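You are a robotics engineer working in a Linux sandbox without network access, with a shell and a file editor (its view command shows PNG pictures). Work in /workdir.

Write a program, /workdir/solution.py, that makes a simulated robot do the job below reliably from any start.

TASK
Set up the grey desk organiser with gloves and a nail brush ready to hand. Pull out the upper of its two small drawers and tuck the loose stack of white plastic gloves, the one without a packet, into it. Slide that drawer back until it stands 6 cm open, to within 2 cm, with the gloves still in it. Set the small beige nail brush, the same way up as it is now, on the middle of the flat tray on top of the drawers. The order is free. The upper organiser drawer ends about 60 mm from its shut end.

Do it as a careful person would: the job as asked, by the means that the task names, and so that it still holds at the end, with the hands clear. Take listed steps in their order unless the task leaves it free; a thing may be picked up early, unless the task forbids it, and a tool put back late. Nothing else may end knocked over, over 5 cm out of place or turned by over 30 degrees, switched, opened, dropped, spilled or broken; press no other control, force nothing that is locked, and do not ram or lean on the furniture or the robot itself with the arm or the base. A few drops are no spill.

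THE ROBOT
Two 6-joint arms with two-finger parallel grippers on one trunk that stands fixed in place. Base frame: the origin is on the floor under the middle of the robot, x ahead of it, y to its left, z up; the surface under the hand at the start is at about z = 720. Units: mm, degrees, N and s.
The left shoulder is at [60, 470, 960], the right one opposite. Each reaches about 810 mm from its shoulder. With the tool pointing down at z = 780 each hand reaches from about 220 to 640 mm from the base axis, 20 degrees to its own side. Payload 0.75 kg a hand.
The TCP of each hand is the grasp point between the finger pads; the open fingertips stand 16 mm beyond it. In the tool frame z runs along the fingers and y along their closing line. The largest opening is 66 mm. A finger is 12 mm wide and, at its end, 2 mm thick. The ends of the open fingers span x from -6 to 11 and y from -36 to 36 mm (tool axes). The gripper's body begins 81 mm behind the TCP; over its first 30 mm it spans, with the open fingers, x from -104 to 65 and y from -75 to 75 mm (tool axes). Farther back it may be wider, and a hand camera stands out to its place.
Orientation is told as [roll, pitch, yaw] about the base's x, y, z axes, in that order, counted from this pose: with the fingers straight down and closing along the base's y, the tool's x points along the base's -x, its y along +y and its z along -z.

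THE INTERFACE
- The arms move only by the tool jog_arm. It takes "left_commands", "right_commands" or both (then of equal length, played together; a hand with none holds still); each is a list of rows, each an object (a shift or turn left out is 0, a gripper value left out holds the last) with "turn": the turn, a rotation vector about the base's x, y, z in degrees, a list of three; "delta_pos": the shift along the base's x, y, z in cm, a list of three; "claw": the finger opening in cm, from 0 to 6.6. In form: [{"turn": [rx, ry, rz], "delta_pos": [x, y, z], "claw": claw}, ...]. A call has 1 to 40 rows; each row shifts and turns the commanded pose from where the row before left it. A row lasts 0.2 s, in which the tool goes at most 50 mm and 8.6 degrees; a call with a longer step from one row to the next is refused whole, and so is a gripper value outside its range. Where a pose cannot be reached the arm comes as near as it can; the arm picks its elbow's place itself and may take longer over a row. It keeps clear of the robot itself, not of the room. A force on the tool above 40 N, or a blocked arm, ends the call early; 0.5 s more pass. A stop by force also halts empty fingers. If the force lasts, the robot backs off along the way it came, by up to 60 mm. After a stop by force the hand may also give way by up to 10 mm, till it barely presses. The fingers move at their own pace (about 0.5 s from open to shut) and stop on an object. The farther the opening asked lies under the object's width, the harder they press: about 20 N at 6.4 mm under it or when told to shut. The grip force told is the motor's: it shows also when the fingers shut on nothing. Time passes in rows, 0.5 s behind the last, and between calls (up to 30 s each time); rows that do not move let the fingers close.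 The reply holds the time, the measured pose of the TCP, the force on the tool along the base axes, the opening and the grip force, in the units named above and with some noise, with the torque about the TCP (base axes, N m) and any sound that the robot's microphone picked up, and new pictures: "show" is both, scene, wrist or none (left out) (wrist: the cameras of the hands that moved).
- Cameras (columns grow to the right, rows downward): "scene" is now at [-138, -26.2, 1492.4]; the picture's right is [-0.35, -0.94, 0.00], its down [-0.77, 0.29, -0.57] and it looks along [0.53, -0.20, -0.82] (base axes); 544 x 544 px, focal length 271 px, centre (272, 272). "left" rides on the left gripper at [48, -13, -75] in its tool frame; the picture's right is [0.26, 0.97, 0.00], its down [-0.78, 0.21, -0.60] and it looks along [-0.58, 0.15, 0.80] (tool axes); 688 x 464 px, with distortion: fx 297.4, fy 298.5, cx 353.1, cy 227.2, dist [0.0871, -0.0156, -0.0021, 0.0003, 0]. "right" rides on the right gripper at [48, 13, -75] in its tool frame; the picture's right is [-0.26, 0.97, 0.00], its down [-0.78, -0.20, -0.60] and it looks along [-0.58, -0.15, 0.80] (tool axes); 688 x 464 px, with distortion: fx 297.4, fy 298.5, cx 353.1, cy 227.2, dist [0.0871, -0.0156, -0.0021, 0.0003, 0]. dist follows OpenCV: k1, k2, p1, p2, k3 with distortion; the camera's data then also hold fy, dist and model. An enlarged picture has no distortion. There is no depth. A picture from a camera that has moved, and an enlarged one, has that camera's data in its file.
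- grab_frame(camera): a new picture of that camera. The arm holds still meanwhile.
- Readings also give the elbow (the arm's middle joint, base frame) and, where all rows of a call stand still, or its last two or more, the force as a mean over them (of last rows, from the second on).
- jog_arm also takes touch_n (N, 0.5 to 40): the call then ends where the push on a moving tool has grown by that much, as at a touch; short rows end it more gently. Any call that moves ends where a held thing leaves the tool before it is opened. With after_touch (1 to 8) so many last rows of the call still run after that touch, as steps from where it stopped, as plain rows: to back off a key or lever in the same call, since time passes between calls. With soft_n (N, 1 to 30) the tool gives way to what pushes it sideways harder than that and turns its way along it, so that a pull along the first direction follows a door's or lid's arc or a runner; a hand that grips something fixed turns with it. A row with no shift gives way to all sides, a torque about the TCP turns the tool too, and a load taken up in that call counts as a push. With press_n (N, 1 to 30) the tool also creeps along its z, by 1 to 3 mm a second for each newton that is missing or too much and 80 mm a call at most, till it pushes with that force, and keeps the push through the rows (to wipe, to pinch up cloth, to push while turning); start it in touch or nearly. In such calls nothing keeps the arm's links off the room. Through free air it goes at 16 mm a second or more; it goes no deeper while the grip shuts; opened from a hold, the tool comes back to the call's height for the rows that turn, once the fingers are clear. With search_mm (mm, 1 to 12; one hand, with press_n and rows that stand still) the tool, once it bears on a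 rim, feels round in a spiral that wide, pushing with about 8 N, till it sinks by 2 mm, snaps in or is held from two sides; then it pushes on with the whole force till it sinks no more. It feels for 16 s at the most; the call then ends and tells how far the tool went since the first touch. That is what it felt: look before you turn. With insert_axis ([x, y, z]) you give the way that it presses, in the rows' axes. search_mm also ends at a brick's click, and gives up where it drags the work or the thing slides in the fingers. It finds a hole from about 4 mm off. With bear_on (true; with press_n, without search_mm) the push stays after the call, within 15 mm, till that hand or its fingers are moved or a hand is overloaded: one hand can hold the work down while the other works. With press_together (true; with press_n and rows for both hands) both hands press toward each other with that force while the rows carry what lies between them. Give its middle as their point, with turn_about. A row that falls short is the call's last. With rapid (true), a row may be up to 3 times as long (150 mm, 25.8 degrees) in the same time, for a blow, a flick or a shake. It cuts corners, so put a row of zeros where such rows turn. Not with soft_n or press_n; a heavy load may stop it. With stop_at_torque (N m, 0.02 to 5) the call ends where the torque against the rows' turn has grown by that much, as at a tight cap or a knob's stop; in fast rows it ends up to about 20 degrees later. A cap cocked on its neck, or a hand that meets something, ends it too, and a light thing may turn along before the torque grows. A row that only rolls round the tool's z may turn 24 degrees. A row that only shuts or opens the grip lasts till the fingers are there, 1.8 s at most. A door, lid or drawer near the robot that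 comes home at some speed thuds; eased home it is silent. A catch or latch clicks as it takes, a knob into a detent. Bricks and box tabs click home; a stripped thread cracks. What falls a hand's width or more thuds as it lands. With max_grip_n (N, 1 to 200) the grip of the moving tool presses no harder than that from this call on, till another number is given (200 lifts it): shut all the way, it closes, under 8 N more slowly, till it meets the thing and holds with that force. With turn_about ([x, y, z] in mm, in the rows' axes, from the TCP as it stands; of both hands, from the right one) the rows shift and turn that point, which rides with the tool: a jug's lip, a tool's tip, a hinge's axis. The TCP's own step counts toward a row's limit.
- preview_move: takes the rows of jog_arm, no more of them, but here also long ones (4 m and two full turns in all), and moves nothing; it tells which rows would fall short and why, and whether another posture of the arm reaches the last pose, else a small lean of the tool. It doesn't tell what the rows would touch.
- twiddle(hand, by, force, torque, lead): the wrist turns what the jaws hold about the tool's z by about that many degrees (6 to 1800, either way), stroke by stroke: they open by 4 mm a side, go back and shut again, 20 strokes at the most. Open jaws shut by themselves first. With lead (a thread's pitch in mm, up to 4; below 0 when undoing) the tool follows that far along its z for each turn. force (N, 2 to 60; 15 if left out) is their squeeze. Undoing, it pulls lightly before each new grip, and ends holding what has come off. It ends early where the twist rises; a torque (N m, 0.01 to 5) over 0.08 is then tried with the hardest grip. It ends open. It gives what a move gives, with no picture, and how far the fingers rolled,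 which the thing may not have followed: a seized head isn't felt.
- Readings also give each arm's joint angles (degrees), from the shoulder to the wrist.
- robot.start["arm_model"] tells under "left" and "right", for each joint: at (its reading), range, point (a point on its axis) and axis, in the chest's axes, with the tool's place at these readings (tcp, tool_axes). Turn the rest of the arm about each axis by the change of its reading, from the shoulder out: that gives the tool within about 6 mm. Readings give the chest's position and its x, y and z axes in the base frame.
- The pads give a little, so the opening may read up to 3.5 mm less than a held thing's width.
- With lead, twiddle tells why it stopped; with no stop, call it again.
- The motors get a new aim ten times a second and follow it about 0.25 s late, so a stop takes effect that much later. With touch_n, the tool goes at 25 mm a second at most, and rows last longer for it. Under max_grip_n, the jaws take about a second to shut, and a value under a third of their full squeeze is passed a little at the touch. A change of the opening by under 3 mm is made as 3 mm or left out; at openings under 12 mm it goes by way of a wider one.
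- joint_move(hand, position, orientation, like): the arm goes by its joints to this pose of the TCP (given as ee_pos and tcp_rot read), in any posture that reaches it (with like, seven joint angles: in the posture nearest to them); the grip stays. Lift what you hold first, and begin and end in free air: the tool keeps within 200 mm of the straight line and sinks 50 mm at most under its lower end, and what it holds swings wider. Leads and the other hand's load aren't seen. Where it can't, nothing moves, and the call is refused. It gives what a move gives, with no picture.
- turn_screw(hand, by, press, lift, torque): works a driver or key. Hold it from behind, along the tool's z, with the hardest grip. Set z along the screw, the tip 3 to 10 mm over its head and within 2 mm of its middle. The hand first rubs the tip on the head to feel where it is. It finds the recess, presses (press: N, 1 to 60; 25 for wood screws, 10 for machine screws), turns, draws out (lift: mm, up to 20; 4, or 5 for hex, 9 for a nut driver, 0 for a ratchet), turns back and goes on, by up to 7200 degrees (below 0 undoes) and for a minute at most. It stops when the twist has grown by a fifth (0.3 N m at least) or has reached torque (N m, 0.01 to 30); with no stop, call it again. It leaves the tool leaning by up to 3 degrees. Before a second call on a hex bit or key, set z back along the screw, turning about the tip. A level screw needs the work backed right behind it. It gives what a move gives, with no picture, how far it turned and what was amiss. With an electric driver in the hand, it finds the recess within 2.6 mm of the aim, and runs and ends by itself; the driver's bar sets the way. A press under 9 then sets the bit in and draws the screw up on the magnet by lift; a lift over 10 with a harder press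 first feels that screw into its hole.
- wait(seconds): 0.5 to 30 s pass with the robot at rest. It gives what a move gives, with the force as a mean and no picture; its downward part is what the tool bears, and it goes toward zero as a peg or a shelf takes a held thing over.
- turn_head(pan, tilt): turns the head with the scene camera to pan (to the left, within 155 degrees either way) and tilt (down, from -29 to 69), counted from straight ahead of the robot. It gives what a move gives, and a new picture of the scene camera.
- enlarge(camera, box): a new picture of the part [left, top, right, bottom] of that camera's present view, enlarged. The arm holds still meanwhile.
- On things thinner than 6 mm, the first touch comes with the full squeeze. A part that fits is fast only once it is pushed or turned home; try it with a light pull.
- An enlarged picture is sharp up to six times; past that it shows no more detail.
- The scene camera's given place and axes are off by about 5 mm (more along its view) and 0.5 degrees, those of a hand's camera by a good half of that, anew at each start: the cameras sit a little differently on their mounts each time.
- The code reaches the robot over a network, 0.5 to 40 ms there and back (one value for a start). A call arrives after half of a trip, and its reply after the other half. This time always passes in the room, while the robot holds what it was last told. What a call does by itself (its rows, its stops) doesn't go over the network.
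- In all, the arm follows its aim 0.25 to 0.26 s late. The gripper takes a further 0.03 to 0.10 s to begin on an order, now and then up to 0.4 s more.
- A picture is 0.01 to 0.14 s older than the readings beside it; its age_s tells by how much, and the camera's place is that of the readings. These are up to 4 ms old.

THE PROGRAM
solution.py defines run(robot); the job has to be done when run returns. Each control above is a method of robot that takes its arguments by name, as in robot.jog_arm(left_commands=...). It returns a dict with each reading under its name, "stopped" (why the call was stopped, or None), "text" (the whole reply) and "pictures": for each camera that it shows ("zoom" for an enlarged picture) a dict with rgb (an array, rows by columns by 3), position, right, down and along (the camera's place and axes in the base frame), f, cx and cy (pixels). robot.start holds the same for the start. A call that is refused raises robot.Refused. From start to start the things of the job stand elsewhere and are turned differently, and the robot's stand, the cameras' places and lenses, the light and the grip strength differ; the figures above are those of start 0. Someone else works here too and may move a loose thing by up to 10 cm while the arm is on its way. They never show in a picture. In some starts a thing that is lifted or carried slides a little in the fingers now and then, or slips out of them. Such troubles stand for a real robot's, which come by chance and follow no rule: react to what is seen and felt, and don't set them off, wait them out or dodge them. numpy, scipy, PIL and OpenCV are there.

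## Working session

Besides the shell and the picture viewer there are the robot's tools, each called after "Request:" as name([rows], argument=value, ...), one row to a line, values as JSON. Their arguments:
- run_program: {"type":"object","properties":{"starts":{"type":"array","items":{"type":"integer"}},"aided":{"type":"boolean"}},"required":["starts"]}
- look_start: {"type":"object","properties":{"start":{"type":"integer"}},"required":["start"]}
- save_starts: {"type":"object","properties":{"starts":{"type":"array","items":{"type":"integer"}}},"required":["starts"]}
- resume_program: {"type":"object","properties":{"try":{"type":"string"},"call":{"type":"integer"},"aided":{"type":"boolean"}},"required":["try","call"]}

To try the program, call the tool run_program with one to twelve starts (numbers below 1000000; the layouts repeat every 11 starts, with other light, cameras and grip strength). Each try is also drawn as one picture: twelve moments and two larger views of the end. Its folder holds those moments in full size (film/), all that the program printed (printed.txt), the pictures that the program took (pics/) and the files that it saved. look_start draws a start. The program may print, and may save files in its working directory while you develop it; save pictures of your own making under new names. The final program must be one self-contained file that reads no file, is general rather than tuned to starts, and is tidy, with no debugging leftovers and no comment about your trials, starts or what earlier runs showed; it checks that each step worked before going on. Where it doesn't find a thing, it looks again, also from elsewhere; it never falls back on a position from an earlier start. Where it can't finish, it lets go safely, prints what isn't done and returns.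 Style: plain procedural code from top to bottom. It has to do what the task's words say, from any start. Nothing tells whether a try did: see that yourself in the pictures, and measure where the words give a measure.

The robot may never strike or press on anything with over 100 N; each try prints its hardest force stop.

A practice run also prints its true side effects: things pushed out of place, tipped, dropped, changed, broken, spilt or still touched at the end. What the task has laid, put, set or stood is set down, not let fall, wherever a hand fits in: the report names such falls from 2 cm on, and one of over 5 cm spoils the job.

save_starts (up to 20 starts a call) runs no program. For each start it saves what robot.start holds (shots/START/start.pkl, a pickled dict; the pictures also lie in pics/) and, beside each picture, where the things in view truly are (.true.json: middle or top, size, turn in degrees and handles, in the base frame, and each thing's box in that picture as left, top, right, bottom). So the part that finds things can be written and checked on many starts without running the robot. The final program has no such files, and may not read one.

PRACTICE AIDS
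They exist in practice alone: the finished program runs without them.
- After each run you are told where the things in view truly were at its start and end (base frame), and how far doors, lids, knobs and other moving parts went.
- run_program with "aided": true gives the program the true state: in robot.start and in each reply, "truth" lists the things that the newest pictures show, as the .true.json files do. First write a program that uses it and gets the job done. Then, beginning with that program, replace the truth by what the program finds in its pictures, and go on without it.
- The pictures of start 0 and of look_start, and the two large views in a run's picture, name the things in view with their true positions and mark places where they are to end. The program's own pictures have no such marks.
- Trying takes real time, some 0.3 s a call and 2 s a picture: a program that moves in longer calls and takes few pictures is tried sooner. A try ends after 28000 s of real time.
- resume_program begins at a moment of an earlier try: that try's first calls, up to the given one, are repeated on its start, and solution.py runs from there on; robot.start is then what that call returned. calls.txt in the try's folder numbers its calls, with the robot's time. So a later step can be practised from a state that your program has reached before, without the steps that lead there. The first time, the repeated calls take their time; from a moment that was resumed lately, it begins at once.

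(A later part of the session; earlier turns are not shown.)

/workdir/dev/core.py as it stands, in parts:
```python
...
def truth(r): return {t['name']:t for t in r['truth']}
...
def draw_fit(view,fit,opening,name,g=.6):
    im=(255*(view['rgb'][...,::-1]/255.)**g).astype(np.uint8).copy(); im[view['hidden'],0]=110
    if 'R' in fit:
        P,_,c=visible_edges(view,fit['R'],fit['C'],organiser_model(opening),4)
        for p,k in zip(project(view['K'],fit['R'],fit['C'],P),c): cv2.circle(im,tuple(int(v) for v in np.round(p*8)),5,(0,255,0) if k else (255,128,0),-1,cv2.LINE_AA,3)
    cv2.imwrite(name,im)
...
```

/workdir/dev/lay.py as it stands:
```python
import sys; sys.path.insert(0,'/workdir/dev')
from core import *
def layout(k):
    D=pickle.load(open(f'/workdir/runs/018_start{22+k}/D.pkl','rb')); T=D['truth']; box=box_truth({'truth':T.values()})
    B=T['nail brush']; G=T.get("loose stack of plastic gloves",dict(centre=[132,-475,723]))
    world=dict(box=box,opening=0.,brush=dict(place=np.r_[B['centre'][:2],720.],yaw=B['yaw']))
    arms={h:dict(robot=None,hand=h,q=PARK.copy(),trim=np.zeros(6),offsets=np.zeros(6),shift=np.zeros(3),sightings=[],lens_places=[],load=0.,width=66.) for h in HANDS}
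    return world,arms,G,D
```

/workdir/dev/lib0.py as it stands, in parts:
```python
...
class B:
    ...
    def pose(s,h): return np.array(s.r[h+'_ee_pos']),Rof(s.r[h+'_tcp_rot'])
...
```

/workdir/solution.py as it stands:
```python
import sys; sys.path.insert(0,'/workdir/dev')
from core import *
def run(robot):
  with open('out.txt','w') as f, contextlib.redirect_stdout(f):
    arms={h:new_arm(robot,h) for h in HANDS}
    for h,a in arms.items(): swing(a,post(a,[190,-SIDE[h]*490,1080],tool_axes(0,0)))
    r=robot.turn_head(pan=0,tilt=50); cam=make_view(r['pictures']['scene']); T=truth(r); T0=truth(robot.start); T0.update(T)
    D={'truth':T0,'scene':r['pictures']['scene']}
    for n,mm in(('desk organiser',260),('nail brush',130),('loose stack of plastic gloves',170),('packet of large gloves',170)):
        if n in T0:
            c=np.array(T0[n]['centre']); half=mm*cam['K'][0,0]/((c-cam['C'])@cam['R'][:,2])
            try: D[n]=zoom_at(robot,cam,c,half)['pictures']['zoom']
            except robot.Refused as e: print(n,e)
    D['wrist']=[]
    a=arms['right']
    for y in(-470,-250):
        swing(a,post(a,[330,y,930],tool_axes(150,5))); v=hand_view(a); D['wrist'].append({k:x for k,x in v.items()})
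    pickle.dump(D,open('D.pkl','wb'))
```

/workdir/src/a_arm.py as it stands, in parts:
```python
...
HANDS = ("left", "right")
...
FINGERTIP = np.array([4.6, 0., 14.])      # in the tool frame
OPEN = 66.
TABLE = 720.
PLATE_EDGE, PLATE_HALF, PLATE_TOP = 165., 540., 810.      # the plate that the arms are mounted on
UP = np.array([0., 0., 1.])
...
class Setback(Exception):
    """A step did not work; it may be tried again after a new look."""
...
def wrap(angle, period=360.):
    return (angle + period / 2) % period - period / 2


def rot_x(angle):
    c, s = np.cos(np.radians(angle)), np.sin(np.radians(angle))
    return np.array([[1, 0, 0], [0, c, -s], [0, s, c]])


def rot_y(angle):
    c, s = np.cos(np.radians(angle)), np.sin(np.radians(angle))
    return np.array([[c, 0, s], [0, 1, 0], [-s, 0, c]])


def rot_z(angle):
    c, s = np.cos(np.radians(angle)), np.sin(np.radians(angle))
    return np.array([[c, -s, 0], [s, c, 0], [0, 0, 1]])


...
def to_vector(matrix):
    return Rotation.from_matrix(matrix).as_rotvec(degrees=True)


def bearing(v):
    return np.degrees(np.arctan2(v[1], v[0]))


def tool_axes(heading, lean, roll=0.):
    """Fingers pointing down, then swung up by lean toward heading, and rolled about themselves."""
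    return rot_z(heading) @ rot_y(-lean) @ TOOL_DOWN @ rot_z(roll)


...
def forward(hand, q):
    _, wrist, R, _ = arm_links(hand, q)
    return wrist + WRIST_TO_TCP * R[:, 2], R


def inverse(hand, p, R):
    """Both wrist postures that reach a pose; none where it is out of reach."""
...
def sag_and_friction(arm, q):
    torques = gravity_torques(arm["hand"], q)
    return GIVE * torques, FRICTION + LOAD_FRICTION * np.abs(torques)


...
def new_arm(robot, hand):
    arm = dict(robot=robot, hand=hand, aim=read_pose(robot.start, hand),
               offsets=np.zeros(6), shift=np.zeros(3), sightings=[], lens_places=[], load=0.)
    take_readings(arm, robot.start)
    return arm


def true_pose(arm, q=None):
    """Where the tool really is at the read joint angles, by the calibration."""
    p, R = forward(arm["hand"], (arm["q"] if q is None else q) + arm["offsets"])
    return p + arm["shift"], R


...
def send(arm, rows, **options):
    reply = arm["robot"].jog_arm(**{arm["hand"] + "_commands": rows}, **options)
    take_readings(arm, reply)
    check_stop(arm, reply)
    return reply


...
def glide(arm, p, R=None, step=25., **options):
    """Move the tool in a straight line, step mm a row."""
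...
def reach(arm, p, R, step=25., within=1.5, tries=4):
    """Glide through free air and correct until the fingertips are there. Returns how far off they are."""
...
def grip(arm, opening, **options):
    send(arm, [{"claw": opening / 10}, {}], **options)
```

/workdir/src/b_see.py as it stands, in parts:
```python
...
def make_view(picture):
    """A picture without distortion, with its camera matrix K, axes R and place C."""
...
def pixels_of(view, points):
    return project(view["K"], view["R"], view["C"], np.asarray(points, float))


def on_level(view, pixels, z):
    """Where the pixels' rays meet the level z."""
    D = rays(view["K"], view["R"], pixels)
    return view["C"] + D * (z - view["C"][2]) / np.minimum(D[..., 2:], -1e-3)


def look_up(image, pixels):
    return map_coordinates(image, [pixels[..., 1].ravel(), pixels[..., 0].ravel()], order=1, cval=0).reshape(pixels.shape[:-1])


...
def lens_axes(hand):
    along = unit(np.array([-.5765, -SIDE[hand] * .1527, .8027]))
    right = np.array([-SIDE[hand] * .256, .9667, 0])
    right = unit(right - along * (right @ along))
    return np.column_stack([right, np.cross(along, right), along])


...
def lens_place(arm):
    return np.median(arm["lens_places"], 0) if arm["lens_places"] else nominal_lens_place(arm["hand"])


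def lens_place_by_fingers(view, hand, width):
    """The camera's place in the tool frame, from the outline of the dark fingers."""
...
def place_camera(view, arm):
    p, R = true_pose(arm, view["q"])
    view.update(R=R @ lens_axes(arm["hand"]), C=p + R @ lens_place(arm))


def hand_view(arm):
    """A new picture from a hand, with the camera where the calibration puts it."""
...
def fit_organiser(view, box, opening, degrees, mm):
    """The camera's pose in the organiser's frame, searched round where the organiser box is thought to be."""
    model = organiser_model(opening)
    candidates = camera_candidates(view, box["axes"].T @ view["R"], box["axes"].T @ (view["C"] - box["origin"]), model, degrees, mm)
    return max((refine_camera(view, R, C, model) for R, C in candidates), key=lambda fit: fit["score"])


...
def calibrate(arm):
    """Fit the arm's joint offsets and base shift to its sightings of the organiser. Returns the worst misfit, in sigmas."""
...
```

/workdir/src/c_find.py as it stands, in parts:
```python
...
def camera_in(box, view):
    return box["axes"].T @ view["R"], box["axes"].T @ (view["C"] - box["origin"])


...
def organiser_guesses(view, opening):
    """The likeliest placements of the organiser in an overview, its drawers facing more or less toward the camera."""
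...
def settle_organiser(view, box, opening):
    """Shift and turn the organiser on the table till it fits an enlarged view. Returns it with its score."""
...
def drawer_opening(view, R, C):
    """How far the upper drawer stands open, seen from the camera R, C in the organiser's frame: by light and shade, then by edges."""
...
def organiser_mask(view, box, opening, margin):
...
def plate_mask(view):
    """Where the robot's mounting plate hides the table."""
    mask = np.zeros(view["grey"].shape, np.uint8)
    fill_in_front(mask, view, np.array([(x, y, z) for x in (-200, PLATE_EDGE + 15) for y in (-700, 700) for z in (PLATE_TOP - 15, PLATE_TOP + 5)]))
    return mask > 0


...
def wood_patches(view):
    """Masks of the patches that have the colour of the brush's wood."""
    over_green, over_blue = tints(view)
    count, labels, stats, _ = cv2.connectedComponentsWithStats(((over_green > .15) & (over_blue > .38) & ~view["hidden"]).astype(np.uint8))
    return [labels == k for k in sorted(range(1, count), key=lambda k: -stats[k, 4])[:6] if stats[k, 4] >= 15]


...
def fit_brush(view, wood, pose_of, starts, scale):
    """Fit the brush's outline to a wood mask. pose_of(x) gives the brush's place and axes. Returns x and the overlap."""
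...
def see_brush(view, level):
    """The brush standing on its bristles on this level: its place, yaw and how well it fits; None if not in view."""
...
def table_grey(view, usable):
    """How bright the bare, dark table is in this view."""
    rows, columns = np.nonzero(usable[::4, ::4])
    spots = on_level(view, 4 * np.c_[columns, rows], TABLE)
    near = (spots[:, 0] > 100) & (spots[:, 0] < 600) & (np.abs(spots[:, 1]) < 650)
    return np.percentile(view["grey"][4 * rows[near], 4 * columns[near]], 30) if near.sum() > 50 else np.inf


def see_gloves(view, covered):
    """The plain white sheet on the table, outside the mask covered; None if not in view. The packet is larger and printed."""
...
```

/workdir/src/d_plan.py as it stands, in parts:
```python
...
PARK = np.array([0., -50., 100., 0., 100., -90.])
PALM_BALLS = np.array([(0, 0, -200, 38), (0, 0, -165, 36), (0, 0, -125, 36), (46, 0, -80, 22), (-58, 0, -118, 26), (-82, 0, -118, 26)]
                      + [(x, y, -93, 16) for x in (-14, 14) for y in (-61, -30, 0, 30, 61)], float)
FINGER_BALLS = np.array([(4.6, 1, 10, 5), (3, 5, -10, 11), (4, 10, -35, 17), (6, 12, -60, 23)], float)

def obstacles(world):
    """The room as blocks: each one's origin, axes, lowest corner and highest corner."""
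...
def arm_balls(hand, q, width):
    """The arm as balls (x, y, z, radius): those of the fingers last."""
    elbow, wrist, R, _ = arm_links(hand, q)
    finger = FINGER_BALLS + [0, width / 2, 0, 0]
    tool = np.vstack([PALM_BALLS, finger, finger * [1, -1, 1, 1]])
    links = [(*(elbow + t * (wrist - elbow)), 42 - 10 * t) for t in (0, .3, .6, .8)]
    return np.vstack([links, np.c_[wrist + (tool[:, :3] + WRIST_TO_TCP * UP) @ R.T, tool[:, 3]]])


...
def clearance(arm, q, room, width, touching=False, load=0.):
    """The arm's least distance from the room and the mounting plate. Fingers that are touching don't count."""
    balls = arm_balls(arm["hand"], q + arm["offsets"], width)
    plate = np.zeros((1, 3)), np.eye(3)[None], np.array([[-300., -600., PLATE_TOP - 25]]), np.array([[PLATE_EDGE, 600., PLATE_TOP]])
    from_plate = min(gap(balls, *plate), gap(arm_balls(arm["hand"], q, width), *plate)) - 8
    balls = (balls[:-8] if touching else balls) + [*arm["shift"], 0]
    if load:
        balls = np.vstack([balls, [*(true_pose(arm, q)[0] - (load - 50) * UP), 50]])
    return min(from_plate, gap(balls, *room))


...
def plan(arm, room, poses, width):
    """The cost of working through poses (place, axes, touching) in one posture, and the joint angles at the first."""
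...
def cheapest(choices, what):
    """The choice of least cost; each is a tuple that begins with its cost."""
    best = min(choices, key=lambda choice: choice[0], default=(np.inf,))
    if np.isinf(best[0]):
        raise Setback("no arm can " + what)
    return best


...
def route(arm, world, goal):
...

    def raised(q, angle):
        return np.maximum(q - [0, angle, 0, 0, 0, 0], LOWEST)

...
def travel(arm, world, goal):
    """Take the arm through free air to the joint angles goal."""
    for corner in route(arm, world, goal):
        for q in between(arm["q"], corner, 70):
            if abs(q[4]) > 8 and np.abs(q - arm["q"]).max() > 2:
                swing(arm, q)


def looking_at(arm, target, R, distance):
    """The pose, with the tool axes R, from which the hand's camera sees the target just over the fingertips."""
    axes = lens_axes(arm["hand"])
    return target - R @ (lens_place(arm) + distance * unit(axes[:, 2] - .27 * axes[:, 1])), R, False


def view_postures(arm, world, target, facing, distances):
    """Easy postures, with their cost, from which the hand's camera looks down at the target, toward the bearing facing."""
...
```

```bash
cd /workdir; cat > src/e_look.py <<'E'


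# ---------------------------------------------------------------- looking round

PANS = (0, -40, 40)


def overview(robot, pan):
    view = make_view(robot.turn_head(pan=pan, tilt=50)["pictures"]["scene"])
    view.update(hidden=plate_mask(view), pan=pan)
    return view


def zoom(robot, scene, point, half):
    """An enlarged part of the scene camera's view, half mm to each side of a point."""
    size = np.array(scene["grey"].shape[::-1])
    half = min(half * scene["K"][0, 0] / ((point - scene["C"]) @ scene["R"][:, 2]), size.min() / 2 - 2)
    middle = np.clip(pixels_of(scene, point), half + 1, size - half - 1)
    view = make_view(robot.enlarge(camera="scene", box=[int(c) for c in (*(middle - half), *(middle + half))])["pictures"]["zoom"])
    view["hidden"] = plate_mask(view)
    return view


def without_brush(view):
    """The view with the brush marked as hiding what lies behind it."""
    wood = np.any([view["hidden"] & False] + wood_patches(view), axis=0)
    return dict(view, hidden=view["hidden"] | (cv2.dilate(wood.astype(np.uint8), np.ones((7, 7), np.uint8)) > 0))


def organiser_near(robot, world, scene, guess):
    """Take the organiser's place and opening into the world, if it stands near the guess."""
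    close = zoom(robot, scene, at(guess, 40, -70, 50), 270)
    clear = without_brush(close)
    box, score = settle_organiser(clear, guess, world["opening"])
    if score < .35:
        return False
    opening = drawer_opening(clear, *camera_in(box, close))
    if abs(opening - world["opening"]) > 3:
        box, score = settle_organiser(clear, box, opening)
        opening = drawer_opening(clear, *camera_in(box, close))
    if score < .5:
        return False
    world.update(box=box, opening=opening, scene=scene, close=close)
    return True


def find_organiser(robot, world):
    for pan in sorted(PANS, key=lambda pan: pan != world["scene"]["pan"]):
        scene = overview(robot, pan)
        if world["box"] and organiser_near(robot, world, scene, world["box"]):
            return
        if any(organiser_near(robot, world, scene, guess) for guess in organiser_guesses(scene, world["opening"])):
            return
    raise Setback("the organiser is not in sight")


def in_box(box, point):
    return box["axes"].T @ (point - box["origin"])


def brush_in(view, world):
    """The brush, on the organiser's tray or on the table."""
    brush = see_brush(view, TABLE + TRAY_MIDDLE[2])
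    if brush and (np.abs(in_box(world["box"], brush["place"]) - TRAY_MIDDLE)[:2] < [92, 55]).all():
        return brush
    return see_brush(view, TABLE)


def brush_from_head(robot, world, scene):
    for wood in wood_patches(scene)[:3]:
        spot = on_level(scene, np.argwhere(wood).mean(0)[::-1], TABLE + 30)
        brush = brush_in(zoom(robot, scene, spot, 130), world) if np.linalg.norm(spot[:2]) < 1000 else None
        if brush:
            return brush


def gloves_in(view, world, margin=15):
    return see_gloves(view, plate_mask(view) | organiser_mask(view, world["box"], world["opening"], margin))


def gloves_from_head(robot, world, scene):
    gloves = gloves_in(scene, world)
    return gloves and gloves_in(zoom(robot, scene, gloves["place"], 190), world)


def search(robot, arms, world, from_head, from_hand):
    """Look for a thing that the head didn't see: to the sides, then with the hands along the mounting plate."""
    try:
        for pan in PANS:
            found = from_head(robot, world, overview(robot, pan)) if pan != world["scene"]["pan"] else None
            if found:
                return found
    finally:
        world["scene"] = overview(robot, world["scene"]["pan"])
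    for hand, y in (("right", -430), ("right", -150), ("left", 150), ("left", 430)):
        arm = arms[hand]
        learn_arm(arms, arm, world)
        postures = view_postures(arm, world, np.array([PLATE_EDGE + 40, y, TABLE]), 180, (280, 340))
        if postures:
            travel(arm, world, min(postures, key=lambda choice: choice[0] + abs(wrap(bearing(gaze_of(arm, choice[1])) - 180)) / 20)[1])
            found = from_hand(hand_view(arm), world)
            if found and abs(found["place"][1] - y) < 200 and abs(found["place"][1]) < PLATE_HALF:
                return found


def gaze_of(arm, q):
    return true_pose(arm, q)[1] @ lens_axes(arm["hand"])[:, 2]


def bare_spots(world, radius):
    """Places on the table with nothing on it within the radius."""
    scene = world["scene"]
    table, angles = table_grey(scene, ~scene["hidden"]), np.radians(np.arange(0, 360, 15))
    disc = np.vstack([r * np.c_[np.cos(angles), np.sin(angles), 0 * angles] for r in np.linspace(0, radius, 8)])
    spots = [np.array([x, y, TABLE]) for x in range(300, 480, 30) for y in range(-500, 501, 40)]
    return [spot for spot in spots if look_up(scene["grey"], pixels_of(scene, spot + disc)).max() < 1.75 * table + 10]


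def park(arm, world):
    if np.abs(arm["q"] - PARK).max() > 4:
        travel(arm, world, PARK)


def learn_arm(arms, arm, world):
    """Make this arm ready to work: the other one parked, and its readings calibrated on views of the organiser."""
    for other in arms.values():
        if other is not arm:
            park(other, world)
    if len(arm["sightings"]) >= 3:
        return
    box, tried = world["box"], []
    postures = view_postures(arm, world, at(box, 40, -50, 70), bearing(box["axes"][:, 0]), (280, 360, 440, 520))
    grip(arm, OPEN)
    while postures and len(tried) < 7:
        postures.sort(key=lambda choice: choice[0] + np.abs(choice[1] - arm["q"]).max() / 100
                      - 4 * min([1] + [np.linalg.norm(np.clip(choice[1] - q, -45, 45)) / 75 for q in tried]))
        tried.append(postures.pop(0)[1])
        travel(arm, world, tried[-1])
        view = hand_view(arm)
        lens, quality = lens_place_by_fingers(view, arm["hand"], arm["width"])
        if quality > .5:
            arm["lens_places"].append(lens)
        place_camera(view, arm)
        fit = fit_organiser(without_brush(view), box, world["opening"], *((4., 15.) if arm["sightings"] else (8., 25.)))
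        debug_fit(view, fit, world, box)
        if fit["score"] > .5:
            arm["sightings"].append((view["q"], fit, box))
            misfit = calibrate(arm)
            debug("calibrated", arm["hand"], misfit, arm["offsets"], arm["shift"])
            if misfit > 4:
                break
            if len(arm["sightings"]) >= 3:
                return
    arm.update(sightings=[], offsets=np.zeros(6), shift=np.zeros(3))
    raise Setback("the %s hand's views of the organiser don't agree" % arm["hand"])


def organiser_from_hand(arm, world):
    """The organiser as it lies from this hand, right here."""
    view = without_brush(hand_view(arm))
    fit = fit_organiser(view, world["box"], world["opening"], 2.5, 8.)
    debug_fit(view, fit, world, world["box"])
    if fit["score"] < .45:
        raise Setback("the organiser is not where it was")
    axes = view["R"] @ fit["R"].T
    return dict(origin=view["C"] - axes @ fit["C"], axes=axes)
E
cat > src/f_brush.py <<'E'


# ---------------------------------------------------------------- moving the brush

def work_room(world):
    return obstacles(dict(world, brush=None))


def raised(pose, height):
    return pose[0] + height * UP, pose[1], False


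def brush_grasps():
    """Ways to hold the brush across its width: a cost, and the tool's place and axes in the brush's frame."""
    for lean in (0, 15, 30, 45):
        for heading in (0, 180):
            for roll in (0, 180) if lean else (0,):
                R = tool_axes(heading, lean, roll)
                yield (lean / 45) ** 2 * (1 if roll else 1.5), np.array([0., 0., 25.]) - R @ [4, 0, 0], R


def hand_on_brush(brush, grasp):
    axes = rot_z(brush["yaw"])
    return brush["place"] + axes @ grasp[1], axes @ grasp[2], True


def plan_pick(arm, room, brush, grasp):
    hold = hand_on_brush(brush, grasp)
    return plan(arm, room, [looking_at(arm, brush["place"] + 30 * UP, hold[1], 190), raised(hold, 50), hold, raised(hold, 75)], OPEN)


def plan_put(arm, room, target, grasp):
    hold = hand_on_brush(target, grasp)
    return plan(arm, room, [raised(hold, 60), hold], 50)


def carries(arms, room, brush, targets):
    """Every way for one arm to carry the brush to one of the targets: (cost, arm, grasp, target)."""
    for arm in arms.values():
        for grasp in brush_grasps():
            cost = grasp[0] + plan_pick(arm, room, brush, grasp)[0]
            if np.isfinite(cost):
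                for target in targets:
                    yield cost + target["cost"] + plan_put(arm, room, target, grasp)[0], arm, grasp, target


def plan_brush(arms, world):
    """The next carry: to the tray, or else to a spot on the table from which the tray can be reached."""
    room, box = work_room(world), world["box"]
    tray = [dict(place=at(box, *TRAY_MIDDLE), yaw=bearing(box["axes"][:, 0]) + flip + turn, cost=(turn / 25) ** 2)
            for turn in (0, -12, 12, -24, 24, -36, 36) for flip in (0, 180)]
    direct = min(carries(arms, room, world["brush"], tray), key=lambda choice: choice[0], default=(np.inf,))
    if direct[0] < 7:
        return direct
    puts = [(grasp[0] + min(target["cost"] + plan_put(arm, room, target, grasp)[0] for target in tray), arm, grasp)
            for arm in arms.values() for grasp in brush_grasps()]
    puts, relays = [put for put in puts if put[0] < 7], []
    for spot in sorted(bare_spots(world, 95), key=lambda spot: np.linalg.norm(spot - [340, 0, TABLE]))[:16]:
        for yaw in range(0, 180, 30):
            relay = dict(place=spot, yaw=yaw)
            cost = min([np.inf] + [cost + plan_pick(arm, room, relay, grasp)[0] for cost, arm, grasp in puts])
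            relays += [dict(relay, yaw=yaw + flip, cost=cost + 4) for flip in (0, 180) if np.isfinite(cost)]
    return cheapest([direct, *carries(arms, room, world["brush"], relays)], "carry the brush to the tray")


def brush_from_hand(arm, expected):
    """A closer look at the brush, which should be about where it was."""
    brush = see_brush(hand_view(arm), expected["place"][2])
    debug("brush from hand", brush, expected)
    if not brush or np.linalg.norm(brush["place"] - expected["place"]) > 25 or abs(wrap(brush["yaw"] - expected["yaw"], 180)) > 15:
        raise Setback("the brush is not where it was")
    return dict(brush, yaw=expected["yaw"] + wrap(brush["yaw"] - expected["yaw"], 180))


def brush_in_hand(arm, grasp):
    """The held brush's place and axes in the tool frame; it may have slid or tipped between the fingers."""
    view = hand_view(arm)
    if not 28 < arm["width"] < 42:
        raise Setback("the brush is not in the hand")
    view.update(R=lens_axes(arm["hand"]), C=lens_place(arm))

    def pose_of(x):
        axes = rot_y(x[2]) @ grasp[2].T
        return np.array([x[0], x[3], x[1]]) - axes @ grasp[1], axes

    woods, starts = wood_patches(view), [np.array([0., 0., tip, 0.]) for tip in (0, -25, 25)]
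    x, overlap = fit_brush(view, np.any(woods, axis=0), pose_of, starts, np.array([6., 4., 6., 1.])) if woods else (None, 0.)
    debug("in hand", x, overlap)
    return pose_of(x if overlap > .7 else starts[0])


def hand_over_target(target, held, R):
    """The tool's place, with the axes R, at which the held brush just stands on the target."""
    place, axes = R @ held[0], R @ held[1]
    corners = np.array([(x, y, 0) for x in (-40, 40) for y in (-13, 13)]) @ axes.T
    return target["place"] - place - corners[:, 2].min() * UP


def set_brush_down(arm, world, grasp, target):
    cost, q = cheapest([plan_put(arm, work_room(world), target, grasp)], "set the brush down")
    travel(arm, world, q)
    R = hand_on_brush(target, grasp)[1]
    p = hand_over_target(target, brush_in_hand(arm, grasp), R)
    arm["way_out"] = (52, p + 60 * UP, R)
    reach(arm, p + 14 * UP, R, 12, within=2.5)
    glide(arm, p - 2 * UP, R, 3)
    debug_truth(arm, "down")
    leave(arm)


def leave(arm):
    """Let go, and draw the hand back from its work."""
    if arm["way_out"]:
        (opening, p, R), arm["way_out"] = arm["way_out"], None
        grip(arm, opening)
        arm["load"] = 0.
        glide(arm, p, R, 10)


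def move_brush(arms, world):
    cost, arm, grasp, target = plan_brush(arms, world)
    debug("brush plan", cost, arm["hand"], grasp, target)
    learn_arm(arms, arm, world)
    grip(arm, OPEN)
    travel(arm, world, cheapest([plan_pick(arm, work_room(world), world["brush"], grasp)], "pick up the brush")[1])
    brush = brush_from_hand(arm, world["brush"])
    reach(arm, *raised(hand_on_brush(brush, grasp), 50)[:2], within=3)
    brush = brush_from_hand(arm, brush)
    p, R, _ = hand_on_brush(brush, grasp)
    arm["way_out"] = (OPEN, p + 60 * UP, R)
    reach(arm, p, R, 8, within=2, tries=2)
    grip(arm, 0)
    debug_truth(arm, "gripped")
    if not 28 < arm["width"] < 42:
        raise Setback("the fingers missed the brush")
    world["brush"] = None
    arm.update(way_out=None, load=50.)
    glide(arm, p + 75 * UP, R, 10)
    set_brush_down(arm, world, grasp, target)
E
cat > src/g_drawer.py <<'E'


# ---------------------------------------------------------------- moving the drawer

WIDE_OPEN, GOAL_OPENING, FIRST_PULL = 136., 60., 50.


def tip_at(box, u, v, w, R, touching=True):
    """The pose with the fingertips at a place in the organiser's frame, and the axes R in that frame."""
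    return at(box, u, v, w) - box["axes"] @ R @ FINGERTIP, box["axes"] @ R, touching


def lip_poses(box, opening, R, deeper):
    """In front of the drawer's lip, on it, pulled out, and clear of it again."""
    u = -opening - 1.5 - 5 * abs(R[0, 0]) + deeper
    return [tip_at(box, u + back, 0, LIP_HEIGHT, R) for back in (-50, 0, -FIRST_PULL, -FIRST_PULL - 22)]


def pull_by_lip(arms, world):
    """Pinch the thin lip at the drawer's top and draw it out far enough for the fingers to get in behind its front."""
    room, choices = work_room(world), []
    for arm in arms.values():
        for heading in range(-40, 41, 10):
            for lean in (74, 80, 86):
                for roll in (90, -90):
                    R = tool_axes(heading, lean, roll)
                    cost, q = plan(arm, room, lip_poses(world["box"], world["opening"], R, 0), 16)
                    askance = abs(bearing(R @ lens_axes(arm["hand"])[:, 2]))
                    choices.append((cost + (heading / 25) ** 2 + ((86 - lean) / 10) ** 2 + (askance / 35) ** 2 + unfamiliar(arm), arm, R))
    cost, arm, R = cheapest(choices, "pinch the drawer's lip")
    debug("lip plan", cost, arm["hand"], R[:, 2])
    learn_arm(arms, arm, world)
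    poses = lip_poses(world["box"], world["opening"], R, 0)
    grip(arm, OPEN)
    travel(arm, world, cheapest([plan(arm, room, [raised(poses[0], 45)] + poses, 16)], "pinch the drawer's lip")[1])
    reach(arm, *poses[0][:2], within=3)
    box = organiser_from_hand(arm, world)
    grip(arm, 16)
    poses = lip_poses(box, world["opening"], R, world["missed_lips"])
    world["missed_lips"] += 1
    arm["way_out"] = (16, *poses[0][:2])
    reach(arm, poses[1][0] - 14 * box["axes"][:, 0], poses[1][1], 10, within=1)
    glide(arm, *poses[1][:2], 3)
    grip(arm, 0)
    debug_truth(arm, "lip")
    arm["way_out"] = (16, *poses[3][:2])
    glide(arm, *poses[2][:2], 5)
    debug_truth(arm, "pulled")
    leave(arm)
    world["opening"] += FIRST_PULL
    glide(arm, *raised(poses[3], 50)[:2])


def unfamiliar(arm):
    return 0. if arm["sightings"] else 1.


def slide_poses(box, opening, goal, R):
    """Shut fingers over the drawer's front, beside it, at the goal and clear again: inside to pull, outside to push."""
    way = np.sign(opening - goal)
    edges = np.array([(x + t * dx, s * (2 + t * 11), -29 * t) for t in np.linspace(0, 1, 15) for x, dx in ((-5, -6), (5, 6)) for s in (1, -1)]) @ R.T
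    stand_off = (way * edges[edges[:, 2] < 13, 0]).max() + (LIP_DEPTH if way > 0 else 2)
    start, end = -opening - way * (stand_off + 12), -goal - way * stand_off
    return [tip_at(box, u, 0, w, R) for u, w in ((start, 150), (start, 88), (end, 88), (end - way * 6, 88), (end - way * 6, 150))]


def slide_drawer(arms, world, goal):
    room, choices = work_room(world), []
    for arm in arms.values():
        for lean in (0, 12, 24):
            for heading in range(-90, 91, 30) if lean else [0]:
                for roll in range(0, 360, 45):
                    R = tool_axes(heading, lean, roll)
                    cost = plan(arm, room, slide_poses(world["box"], world["opening"], goal, R), 0)[0]
                    choices.append((cost + (lean / 18) ** 2 + unfamiliar(arm), arm, R))
    cost, arm, R = cheapest(choices, "slide the drawer")
    debug("slide plan", cost, arm["hand"], R[:, 2])
    learn_arm(arms, arm, world)
    over, beside, end, clear, above = poses = slide_poses(world["box"], world["opening"], goal, R)
    grip(arm, 0)
    travel(arm, world, cheapest([plan(arm, room, poses, 0)], "slide the drawer")[1])
    reach(arm, *over[:2], within=3)
    arm["way_out"] = (0, *over[:2])
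    reach(arm, *beside[:2], 10, within=2, tries=2)
    arm["way_out"] = (0, *above[:2])
    glide(arm, *end[:2], 5)
    debug_truth(arm, "slid")
    world["opening"] = goal
    glide(arm, *clear[:2], 5)
    leave(arm)
E
cat > src/h_gloves.py <<'E'


# ---------------------------------------------------------------- moving the gloves
# Pinched from above, the stack folds into a ridge along the tool's x and hangs down on both sides of it.

HANG = 105.


def pinch_pose(point, R):
    return point - R @ FINGERTIP, R, True


def plan_pinch(arm, room, point, R, then):
    pinch = pinch_pose(point, R)
    return plan(arm, room, [looking_at(arm, point, R, 240), raised(pinch, 40), pinch] + then, OPEN)


def tuck_poses(world, R):
    u = -world["opening"] / 2 + 2
    return [tip_at(world["box"], u, 0, w, R) for w in (DRAWER_RIM + HANG - 8, DRAWER_FLOOR + 15)]


def plan_tuck(arm, room, world, lean, roll):
    """The best axes, in the organiser's frame, for lowering the ridge into the drawer lengthwise."""
    choices = []
    for flip in (0, 180):
        for turn in (0, -10, 10, -20, 20):
            for tip in (0, -10, 10, -20, 20):
                R = rot_z(flip + turn) @ rot_x(tip) @ tool_axes(0, lean, roll)
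                cost, q = plan(arm, room, tuck_poses(world, R), 30)
                choices.append((cost + (turn / 15) ** 2 + (tip / 15) ** 2, q, R))
    return min(choices, key=lambda choice: choice[0])


def holds(arms, world):
    """The ways in which an arm can hold the gloves for the drawer: (cost, arm, lean, roll)."""
    room = obstacles(world)
    found = [(plan_tuck(arm, room, world, lean, roll)[0] + (lean / 22) ** 2 + unfamiliar(arm), arm, lean, roll)
             for arm in arms.values() for lean in (0, 12, 24, 36) for roll in ((0, 180) if lean else (0,))]
    return [hold for hold in found if np.isfinite(hold[0])]


def pinches(world, gloves, ways):
    """Every way to pinch the gloves in their middle, the ridge along a side: (cost, arm, lean, roll, axes)."""
    room = obstacles(world)
    for cost, arm, lean, roll in ways:
        for side in range(0, 360, 90 if gloves["square"] else 180):
            for turn in (0, -12, 12):
                R = tool_axes(gloves["yaw"] + side + turn, lean, roll)
                lifted = raised(pinch_pose(gloves["place"], R), HANG + 15)
                yield cost + (turn / 12) ** 2 + plan_pinch(arm, room, gloves["place"], R, [lifted])[0], arm, lean, roll, R


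def gloves_from_hand(arm, world):
    """A closer look at the gloves, which should be about where they were."""
    gloves = gloves_in(hand_view(arm), world, 8)
    debug("gloves from hand", gloves and (gloves["place"], gloves["area"], gloves["yaw"], gloves["edged"]), world["gloves"]["place"])
    if not gloves or np.linalg.norm(gloves["place"] - world["gloves"]["place"]) > 35:
        world["gloves"] = None
        raise Setback("the gloves are not where they were")
    return gloves


def pinch_gloves(arm, point, R):
    p = pinch_pose(point, R)[0]
    reach(arm, p + 40 * UP, R, within=4)
    arm["way_out"] = (OPEN, p + 50 * UP, R)
    reach(arm, p + 8 * UP, R, 10, within=2, tries=2)
    send(arm, [{}] * 10, press_n=5, insert_axis=[0, 0, -1])
    debug_truth(arm, "pressed")
    send(arm, [{"claw": 0}] + [{}] * 5, press_n=5, insert_axis=[0, 0, -1])
    debug_truth(arm, "pinched")
    arm["aim"] = forward(arm["hand"], arm["q"] + sag_and_friction(arm, arm["q"])[0])
    arm["aim"] = arm["aim"][0] - 7 * UP, arm["aim"][1]
    if arm["width"] < 2:
        raise Setback("the fingers missed the gloves")
    return p


def drag_gloves(arms, world, ways):
    """Draw gloves that lie under the mounting plate, or too far off, to a bare spot from which they can be taken."""
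    gloves, room = world["gloves"], obstacles(world)
    front = gloves["outline"][gloves["outline"][:, 0].argmax()]
    middle = np.r_[min(gloves["place"][0], front[0] - 80), gloves["place"][1:]]
    spots = sorted(bare_spots(world, 70), key=lambda spot: np.linalg.norm(spot - middle))
    spots = [spot for spot in spots[:40] if min(pinch[0] for pinch in pinches(world, dict(gloves, place=spot + 3 * UP), ways)) < 6][:4]
    choices = []
    for share in (0, .3, .5, .65):
        point = gloves["place"] + share * np.r_[front - gloves["place"][:2], 0]
        for arm in arms.values():
            for lean in (0, 15, 30, 45):
                for heading in range(0, 360, 30):
                    for roll in (0, 180) if lean else (0,):
                        R = tool_axes(heading, lean, roll)
                        if np.isfinite(plan_pinch(arm, room, point, R, [])[0]):
                            for spot in spots:
                                shift = (spot - middle) * [1, 1, 0]
                                cost, q = plan_pinch(arm, room, point, R, [pinch_pose(point + shift + h * UP, R) for h in (8, 60)])
                                choices.append((cost + (lean / 30) ** 2 + (share / .4) ** 2 + np.linalg.norm(shift) / 100, arm, q, point, R, shift))
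    cost, arm, q, point, R, shift = cheapest(choices, "get at the gloves")
    debug("drag plan", cost, arm["hand"], point, R[:, 2], shift)
    learn_arm(arms, arm, world)
    grip(arm, OPEN)
    travel(arm, world, q)
    gloves_from_hand(arm, world)
    p = pinch_gloves(arm, point, R)
    world["gloves"] = None
    arm["way_out"] = (OPEN, p + shift + 60 * UP, R)
    glide(arm, p + 8 * UP, R, 5)
    glide(arm, p + shift + 8 * UP, R, 10)
    debug_truth(arm, "dragged")
    leave(arm)


def move_gloves(arms, world):
    """The next step with the gloves: within reach, then the drawer wide open, then in."""
    gloves = world["gloves"]
    ways = holds(arms, dict(world, opening=WIDE_OPEN))
    best = min(pinches(dict(world, opening=WIDE_OPEN), gloves, ways), key=lambda choice: choice[0], default=(np.inf,))
    half_hidden = gloves["area"] < 13000 and gloves["outline"][:, 0].min() < PLATE_EDGE + 70
    if half_hidden or best[0] > 14:
        drag_gloves(arms, world, ways)
    elif world["opening"] < 30:
        pull_by_lip(arms, world)
    elif world["opening"] < WIDE_OPEN - 9:
        slide_drawer(arms, world, WIDE_OPEN)
    else:
        tuck_gloves(arms, world, *best)


def tuck_gloves(arms, world, cost, arm, lean, roll, R):
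    debug("tuck plan", cost, arm["hand"], lean, roll, R[:, 2])
    learn_arm(arms, arm, world)
    room = obstacles(world)
    grip(arm, OPEN)
    travel(arm, world, cheapest([plan_pinch(arm, room, world["gloves"]["place"], R, [])], "pinch the gloves")[1])
    gloves = gloves_from_hand(arm, world)
    p = pinch_gloves(arm, gloves["place"], R)
    world["gloves"] = None
    arm.update(way_out=None, load=HANG)
    glide(arm, p + (HANG + 15) * UP, R, 10)
    cost, q, R = cheapest([plan_tuck(arm, room, world, lean, roll)], "reach into the drawer")
    over, inside = tuck_poses(world, R)
    travel(arm, world, q)
    reach(arm, *over[:2], within=3)
    debug_truth(arm, "over")
    if arm["width"] < 2:
        raise Setback("the gloves slipped out")
    arm["way_out"] = (30, *over[:2])
    glide(arm, *inside[:2], 8)
    debug_truth(arm, "inside")
    world["tucked"] = True
    leave(arm)
E
cat > src/i_run.py <<'E'


# ---------------------------------------------------------------- the job

def brush_is_set(world):
    return bool(world["brush"]) and np.linalg.norm(in_box(world["box"], world["brush"]["place"]) - TRAY_MIDDLE) < 12


def survey(robot, arms, world):
    """Take the hands out of the way and see how things stand."""
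    for arm in arms.values():
        leave(arm)
        park(arm, world)
        arm["load"] = 0.
    find_organiser(robot, world)
    world["brush"] = brush_from_head(robot, world, world["scene"])
    gloves = gloves_from_head(robot, world, world["scene"])
    if gloves or world["tucked"]:
        world.update(gloves=gloves, tucked=not gloves)
    debug_world(robot, world)


def run(robot):
    arms = {hand: new_arm(robot, hand) for hand in HANDS}
    world = dict(box=None, opening=0., brush=None, gloves=None, tucked=False, missed_lips=0, scene=dict(pan=0))
    for _ in range(14):
        try:
            survey(robot, arms, world)
            if not brush_is_set(world):
                world["brush"] = world["brush"] or search(robot, arms, world, brush_from_head, brush_in)
                if not world["brush"]:
                    raise Setback("the brush is not in sight")
                move_brush(arms, world)
            elif not world["tucked"]:
                world["gloves"] = world["gloves"] or search(robot, arms, world, gloves_from_head, gloves_in)
                if not world["gloves"]:
                    raise Setback("the gloves are not in sight")
                move_gloves(arms, world)
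            elif abs(world["opening"] - GOAL_OPENING) > 8:
                slide_drawer(arms, world, GOAL_OPENING)
            else:
                print("Done.")
                return
        except (Setback, robot.Refused) as setback:
            print("Setback:", setback)
    print("Not done.")
E
python3 - <<'E'
p='/workdir/src/a_arm.py'; s=open(p).read()
s=s.replace("load=0.)","load=0., way_out=None)")
open(p,'w').write(s)
p='/workdir/src/d_plan.py'; s=open(p).read()
s=s.replace("def raised(q, angle)","def lifted(q, angle)").replace("raised(","lifted(")
open(p,'w').write(s)
p='/workdir/dev/core.py'; s=open(p).read()
s+='''
CNT=[0]
def fmt(x):
    if isinstance(x,dict): return '{'+' '.join(k+':'+fmt(v) for k,v in x.items() if k!='outline')+'}'
    if isinstance(x,(tuple,list)): return '('+' '.join(fmt(v) for v in x)+')'
    if isinstance(x,np.ndarray): return np.array2string(x.ravel(),precision=2 if np.abs(x).max()<=1.01 else 1,separator=',').replace(' ','')
    if isinstance(x,(float,np.floating)): return '%.2f'%x
    return str(x)
def debug(*a): print(*[fmt(x) for x in a])
def debug_fit(view,fit,world,box):
    CNT[0]+=1; draw_fit(view,fit,world['opening'],'fit%02d.png'%CNT[0])
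    debug('fit',CNT[0],fit['score'],*((box['axes']@fit['C']+box['origin']-view['C'],to_vector(box['axes']@fit['R']@view['R'].T)) if 'R' in fit else ()))
def short_truth(r):
    if 'truth' not in r: return ''
    T=truth(r); o=[]
    for k,keys in (('desk organiser',('centre','yaw')),('upper organiser drawer',('now',)),('nail brush',('centre','yaw','tilt')),('loose stack of plastic gloves',('centre','top_z','own_corners'))):
        if k in T: o.append(k[:5]+fmt([np.array(T[k][j],float).round().astype(int) if isinstance(T[k].get(j),list) else T[k].get(j) for j in keys]))
    return ' '.join(o)
def debug_truth(arm,tag):
    p,R=true_pose(arm); debug(tag,'tip',p+R@FINGERTIP,'w',arm['width'],'F',arm['force'],'q',arm['q'].round())
    if 'truth' in arm['robot'].start: print('    T',short_truth(arm['robot'].grab_frame(camera=arm['hand'])))
def debug_world(robot,world):
    b=world['box']; g=world['gloves']
    debug('WORLD',b['origin'],bearing(b['axes'][:,0]),'op',world['opening'],'brush',world['brush'] and (in_box(b,world['brush']['place']),world['brush']['yaw'],world['brush']['overlap']),'gloves',g and (g['place'],g['area'],g['yaw']),world['tucked'])
    r=robot.wait(seconds=.5); print('    t',r['time'],short_truth(r))
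'''
open(p,'w').write(s)
E
cat > dev/stub.py <<'E'
import sys; sys.path.insert(0,'/workdir/dev')
import core, contextlib, traceback
def run(robot):
    with open('out.txt','w',buffering=1) as f, contextlib.redirect_stdout(f):
        try: core.run(robot)
        except Exception: traceback.print_exc(file=f)
E
cp dev/stub.py solution.py
cat > dev/t5.py <<'E'
from lay import *
import core
class Stop(Exception): pass
def stop(*a): raise Stop
core.learn_arm=stop
for k in range(11):
    world,arms,G,D=layout(k); box=world['box']; v=make_view(D['scene']); v['hidden']=plate_mask(v); world['scene']=v; world['missed_lips']=0
    world['gloves']=gloves_in(v,world) or gloves_in(D['wrist'][0],world)
    print('layout',k)
    def do(f,*a):
        t=time.time()
        try: f(*a)
        except Stop: pass
        except Setback as e: print('SETBACK',e)
        if time.time()-t>1.5: print('    %.1fs'%(time.time()-t))
    c,a,g,t=plan_brush(arms,world); debug('  brush',c,a['hand'],g[2][:,2],g[2][2,0],t)
    if t['place'][2]<800:
        world['brush']=t; c,a,g,t=plan_brush(arms,world); debug('  brush',c,a['hand'],g[2][:,2],g[2][2,0],t)
    world['brush']=t
    for op in (0,50,136):
        world['opening']=op; do(move_gloves,arms,world)
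        if k==6 and op==0: world['gloves'].update(place=np.array([330,-470,723.]),area=17000,square=True); do(move_gloves,arms,world)
    do(slide_drawer,arms,world,60)
E
cd dev; python3 t5.py
```

```text
layout 0
  brush 4.45 left [0.,0.,-1.] 0.00 {place:[300.,20.,720.] yaw:120 cost:4.44}
  brush 0.44 right [0.5,0.,-0.87] 0.50 {place:[550.,-163.,826.] yaw:0.00 cost:0.00}
lip plan 3.28 right [0.95,-0.17,-0.28]
slide plan 1.00 right [0.,0.,-1.]
tuck plan 1.78 right 0 0 [0.,0.,-1.]
slide plan 1.00 right [0.,0.,-1.]
layout 1
  brush 2.07 left [0.71,0.,-0.71] 0.71 {place:[647.,138.,826.] yaw:-12.00 cost:0.23}
lip plan 1.72 left [0.98,-0.17,-0.07]
slide plan 1.59 left [0.18,-0.1,-0.98]
tuck plan 5.20 left 36 180 [0.05,-0.59,-0.81]
slide plan 1.17 left [0.,0.,-1.]
layout 2
  brush 6.19 left [-0.5,0.,-0.87] 0.50 {place:[300.,100.,720.] yaw:270 cost:5.68}
  brush 1.68 right [-0.5,0.,-0.87] 0.50 {place:[600.,-122.,826.] yaw:192.00 cost:0.23}
lip plan 1.90 right [0.94,0.34,-0.07]
slide plan 1.44 right [0.21,0.,-0.98]
tuck plan 1.17 right 0 0 [0.,0.,-1.]
slide plan 1.00 right [0.,0.,-1.]
layout 3
  brush 3.70 left [-0.71,0.,-0.71] 0.71 {place:[550.,-15.,826.] yaw:156.00 cost:0.92}
lip plan 3.38 left [0.9,-0.33,-0.28]
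slide plan 2.01 right [0.1,0.18,-0.98]
tuck plan 1.75 right 12 180 [-0.21,-0.,-0.98]
slide plan 1.44 right [0.18,0.1,-0.98]
layout 4
  brush 1.71 right [0.26,0.,-0.97] -0.26 {place:[550.,-211.,826.] yaw:0.00 cost:0.00}
lip plan 3.28 right [0.95,-0.17,-0.28]
slide plan 1.00 right [0.,0.,-1.]
tuck plan 1.50 right 12 0 [0.02,-0.21,-0.98]
slide plan 1.00 right [0.,0.,-1.]
layout 5
  brush 4.58 left [0.26,0.,-0.97] 0.26 {place:[360.,20.,720.] yaw:270 cost:4.47}
  brush 0.47 right [-0.5,0.,-0.87] 0.50 {place:[600.,-189.,826.] yaw:180.00 cost:0.00}
lip plan 1.89 right [0.94,-0.34,-0.07]
slide plan 1.00 right [0.,0.,-1.]
tuck plan 1.30 right 12 180 [-0.21,-0.01,-0.98]
slide plan 1.00 right [0.,0.,-1.]
layout 6
  brush 0.11 right [0.26,0.,-0.97] 0.26 {place:[582.,-528.,826.] yaw:-45.00 cost:0.00}
drag plan 3.42 right [207.,-472.1,723.] [-0.5,0.,-0.87] [140.7,96.2,-0.]
    6.0s
lip plan 1.69 right [0.98,-0.17,-0.07]
slide plan 1.00 right [0.,0.,-1.]
tuck plan 2.37 right 0 0 [0.,0.,-1.]
slide plan 1.00 right [0.,0.,-1.]
layout 7Traceback (most recent call last):
  File "/workdir/dev/t5.py", line 16, in <module>
    c,a,g,t=plan_brush(arms,world); debug('  brush',c,a['hand'],g[2][:,2],g[2][2,0],t)
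            ~~~~~~~~~~^^^^^^^^^^^^
  File "/workdir/src/f_brush.py", line 63, in plan_brush
    return cheapest([direct, *carries(arms, room, world["brush"], relays)], "carry the brush to the tray")
  File "/workdir/src/d_plan.py", line 84, in cheapest
    raise Setback("no arm can " + what)
core.Setback: no arm can carry the brush to the tray
```

```bash
cd /workdir; python3 - <<'E'
p='/workdir/src/d_plan.py'; s=open(p).read()
s=s.replace('''FINGER_BALLS = np.array([(4.6, 1, 10, 5), (3, 5, -10, 11), (4, 10, -35, 17), (6, 12, -60, 23)], float)''','''FINGER_BALLS = np.array([(6, 10, -60, 20), (4, 8, -35, 14), (3, 5, -10, 10), (4.6, 1, 10, 5)], float)''')
s=s.replace('''    tool = np.vstack([PALM_BALLS, finger, finger * [1, -1, 1, 1]])''','''    tool = np.vstack([PALM_BALLS, np.hstack([finger, finger * [1, -1, 1, 1]]).reshape(-1, 4)])''')
s=s.replace("those of the fingers last","those of the fingers' ends last").replace("balls[:-8]","balls[:-4]").replace("Fingers that are touching don't count.","The ends of touching fingers don't count.")
open(p,'w').write(s)
p='/workdir/src/f_brush.py'; s=open(p).read()
s=s.replace('''    for lean in (0, 15, 30, 45):
        for heading in (0, 180):
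            for roll in (0, 180) if lean else (0,):
                R = tool_axes(heading, lean, roll)
                yield (lean / 45) ** 2 * (1 if roll else 1.5), np.array([0., 0., 25.]) - R @ [4, 0, 0], R
''','''    for lean in (0, 12, 24, 36, 48):
        for heading in (0, 180):
            for roll in (0, 180) if lean else (0,):
                for short in (0, 22):
                    R = tool_axes(heading, lean, roll)
                    yield (lean / 45) ** 2 + short / 22, rot_z(heading) @ [-short, 0, 25] - R @ [4, 0, 0], R
''')
open(p,'w').write(s)
E
cd dev; cat > t6.py <<'E'
from lay import *
for k in (2,7):
    world,arms,G,D=layout(k); box=world['box']; room=work_room(world)
    tray = [dict(place=at(box, *TRAY_MIDDLE), yaw=bearing(box["axes"][:, 0]) + flip + turn, cost=(turn / 25) ** 2) for turn in (0, -12, 12, -24, 24, -36, 36) for flip in (0, 180)]
    a=arms['right' if k==2 else 'left']
    for g in brush_grasps():
        h=hand_on_brush(world['brush'],g); Q=inverse(a['hand'],*h[:2])
        put=min(t['cost']+plan_put(a,room,t,g)[0] for t in tray)
        if Q and put<20: debug(k,g[0],g[2][:,2],g[2][2,0],'pick',plan_pick(a,room,world['brush'],g)[0],'put',put,Q[0].round(),clearance(a,Q[0],room,66,True),clearance(a,Q[0],room,52,True))
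E
python3 t6.py
```

```text
2 0.28 [0.41,0.,-0.91] -0.41 pick 1.89 put 5.47 [58.,38.,101.,2.,16.,-3.] 42.97 42.97
2 1.28 [0.41,0.,-0.91] -0.41 pick 2.86 put 1.77 [58.,36.,107.,2.,13.,-3.] 42.97 42.97
2 0.28 [0.41,0.,-0.91] 0.41 pick inf put 3.99 [58.,38.,103.,2.,15.,177.] 42.97 42.97
2 1.28 [0.41,0.,-0.91] 0.41 pick inf put 1.17 [58.,35.,109.,2.,12.,176.] 42.97 42.97
2 0.28 [-0.41,0.,-0.91] -0.41 pick inf put 5.47 [58.,66.,43.,-0.,95.,179.] 42.97 42.97
2 1.28 [-0.41,0.,-0.91] -0.41 pick inf put 1.77 [58.,78.,18.,-0.,108.,179.] 42.97 42.97
2 0.28 [-0.41,0.,-0.91] 0.41 pick inf put 3.99 [58.,69.,37.,-0.,98.,-1.] 42.97 42.97
2 0.64 [0.59,0.,-0.81] -0.59 pick inf put 0.62 [58.,37.,110.,169.,4.,-170.] 39.32 39.32
2 1.64 [0.59,0.,-0.81] -0.59 pick inf put 0.23 [58.,35.,116.,173.,7.,-175.] 39.32 39.32
2 0.64 [0.59,0.,-0.81] 0.59 pick inf put 0.41 [58.,37.,112.,172.,5.,7.] 39.32 39.32
2 1.64 [0.59,0.,-0.81] 0.59 pick inf put 0.11 [58.,35.,117.,175.,8.,4.] 38.73 38.73
2 1.14 [0.74,0.,-0.67] -0.74 pick 3.03 put 0.97 [58.,39.,117.,178.,24.,-179.] 25.32 25.32
2 2.14 [0.74,0.,-0.67] -0.74 pick 2.20 put 0.45 [58.,37.,122.,178.,27.,-179.] 25.32 25.32
2 1.14 [0.74,0.,-0.67] 0.74 pick inf put 0.05 [58.,40.,118.,178.,25.,1.] 14.05 14.05
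2 2.14 [0.74,0.,-0.67] 0.74 pick inf put 0.05 [58.,38.,123.,178.,29.,1.] 14.05 14.05
7 0.64 [0.59,0.,-0.81] -0.59 pick inf put 4.97 [32.,49.,83.,-52.,37.,94.] -18.18 -18.18
7 1.64 [0.59,0.,-0.81] -0.59 pick inf put 1.63 [34.,48.,87.,-54.,37.,98.] -4.67 -1.17
7 0.64 [0.59,0.,-0.81] 0.59 pick inf put 3.88 [33.,49.,84.,-53.,37.,-84.] -12.67 -12.67
7 1.64 [0.59,0.,-0.81] 0.59 pick inf put 1.10 [35.,48.,88.,-55.,37.,-80.] -6.25 -0.68
7 1.14 [0.74,0.,-0.67] -0.74 pick inf put 1.67 [35.,51.,87.,-76.,40.,118.] -10.35 -8.74
7 2.14 [0.74,0.,-0.67] -0.74 pick inf put 0.82 [37.,49.,90.,-77.,41.,122.] -2.05 4.12
7 1.14 [0.74,0.,-0.67] 0.74 pick inf put 0.66 [36.,51.,88.,-77.,40.,-60.] -11.98 -5.82
7 2.14 [0.74,0.,-0.67] 0.74 pick inf put 0.25 [38.,50.,91.,-78.,41.,-56.] -2.05 4.12
```

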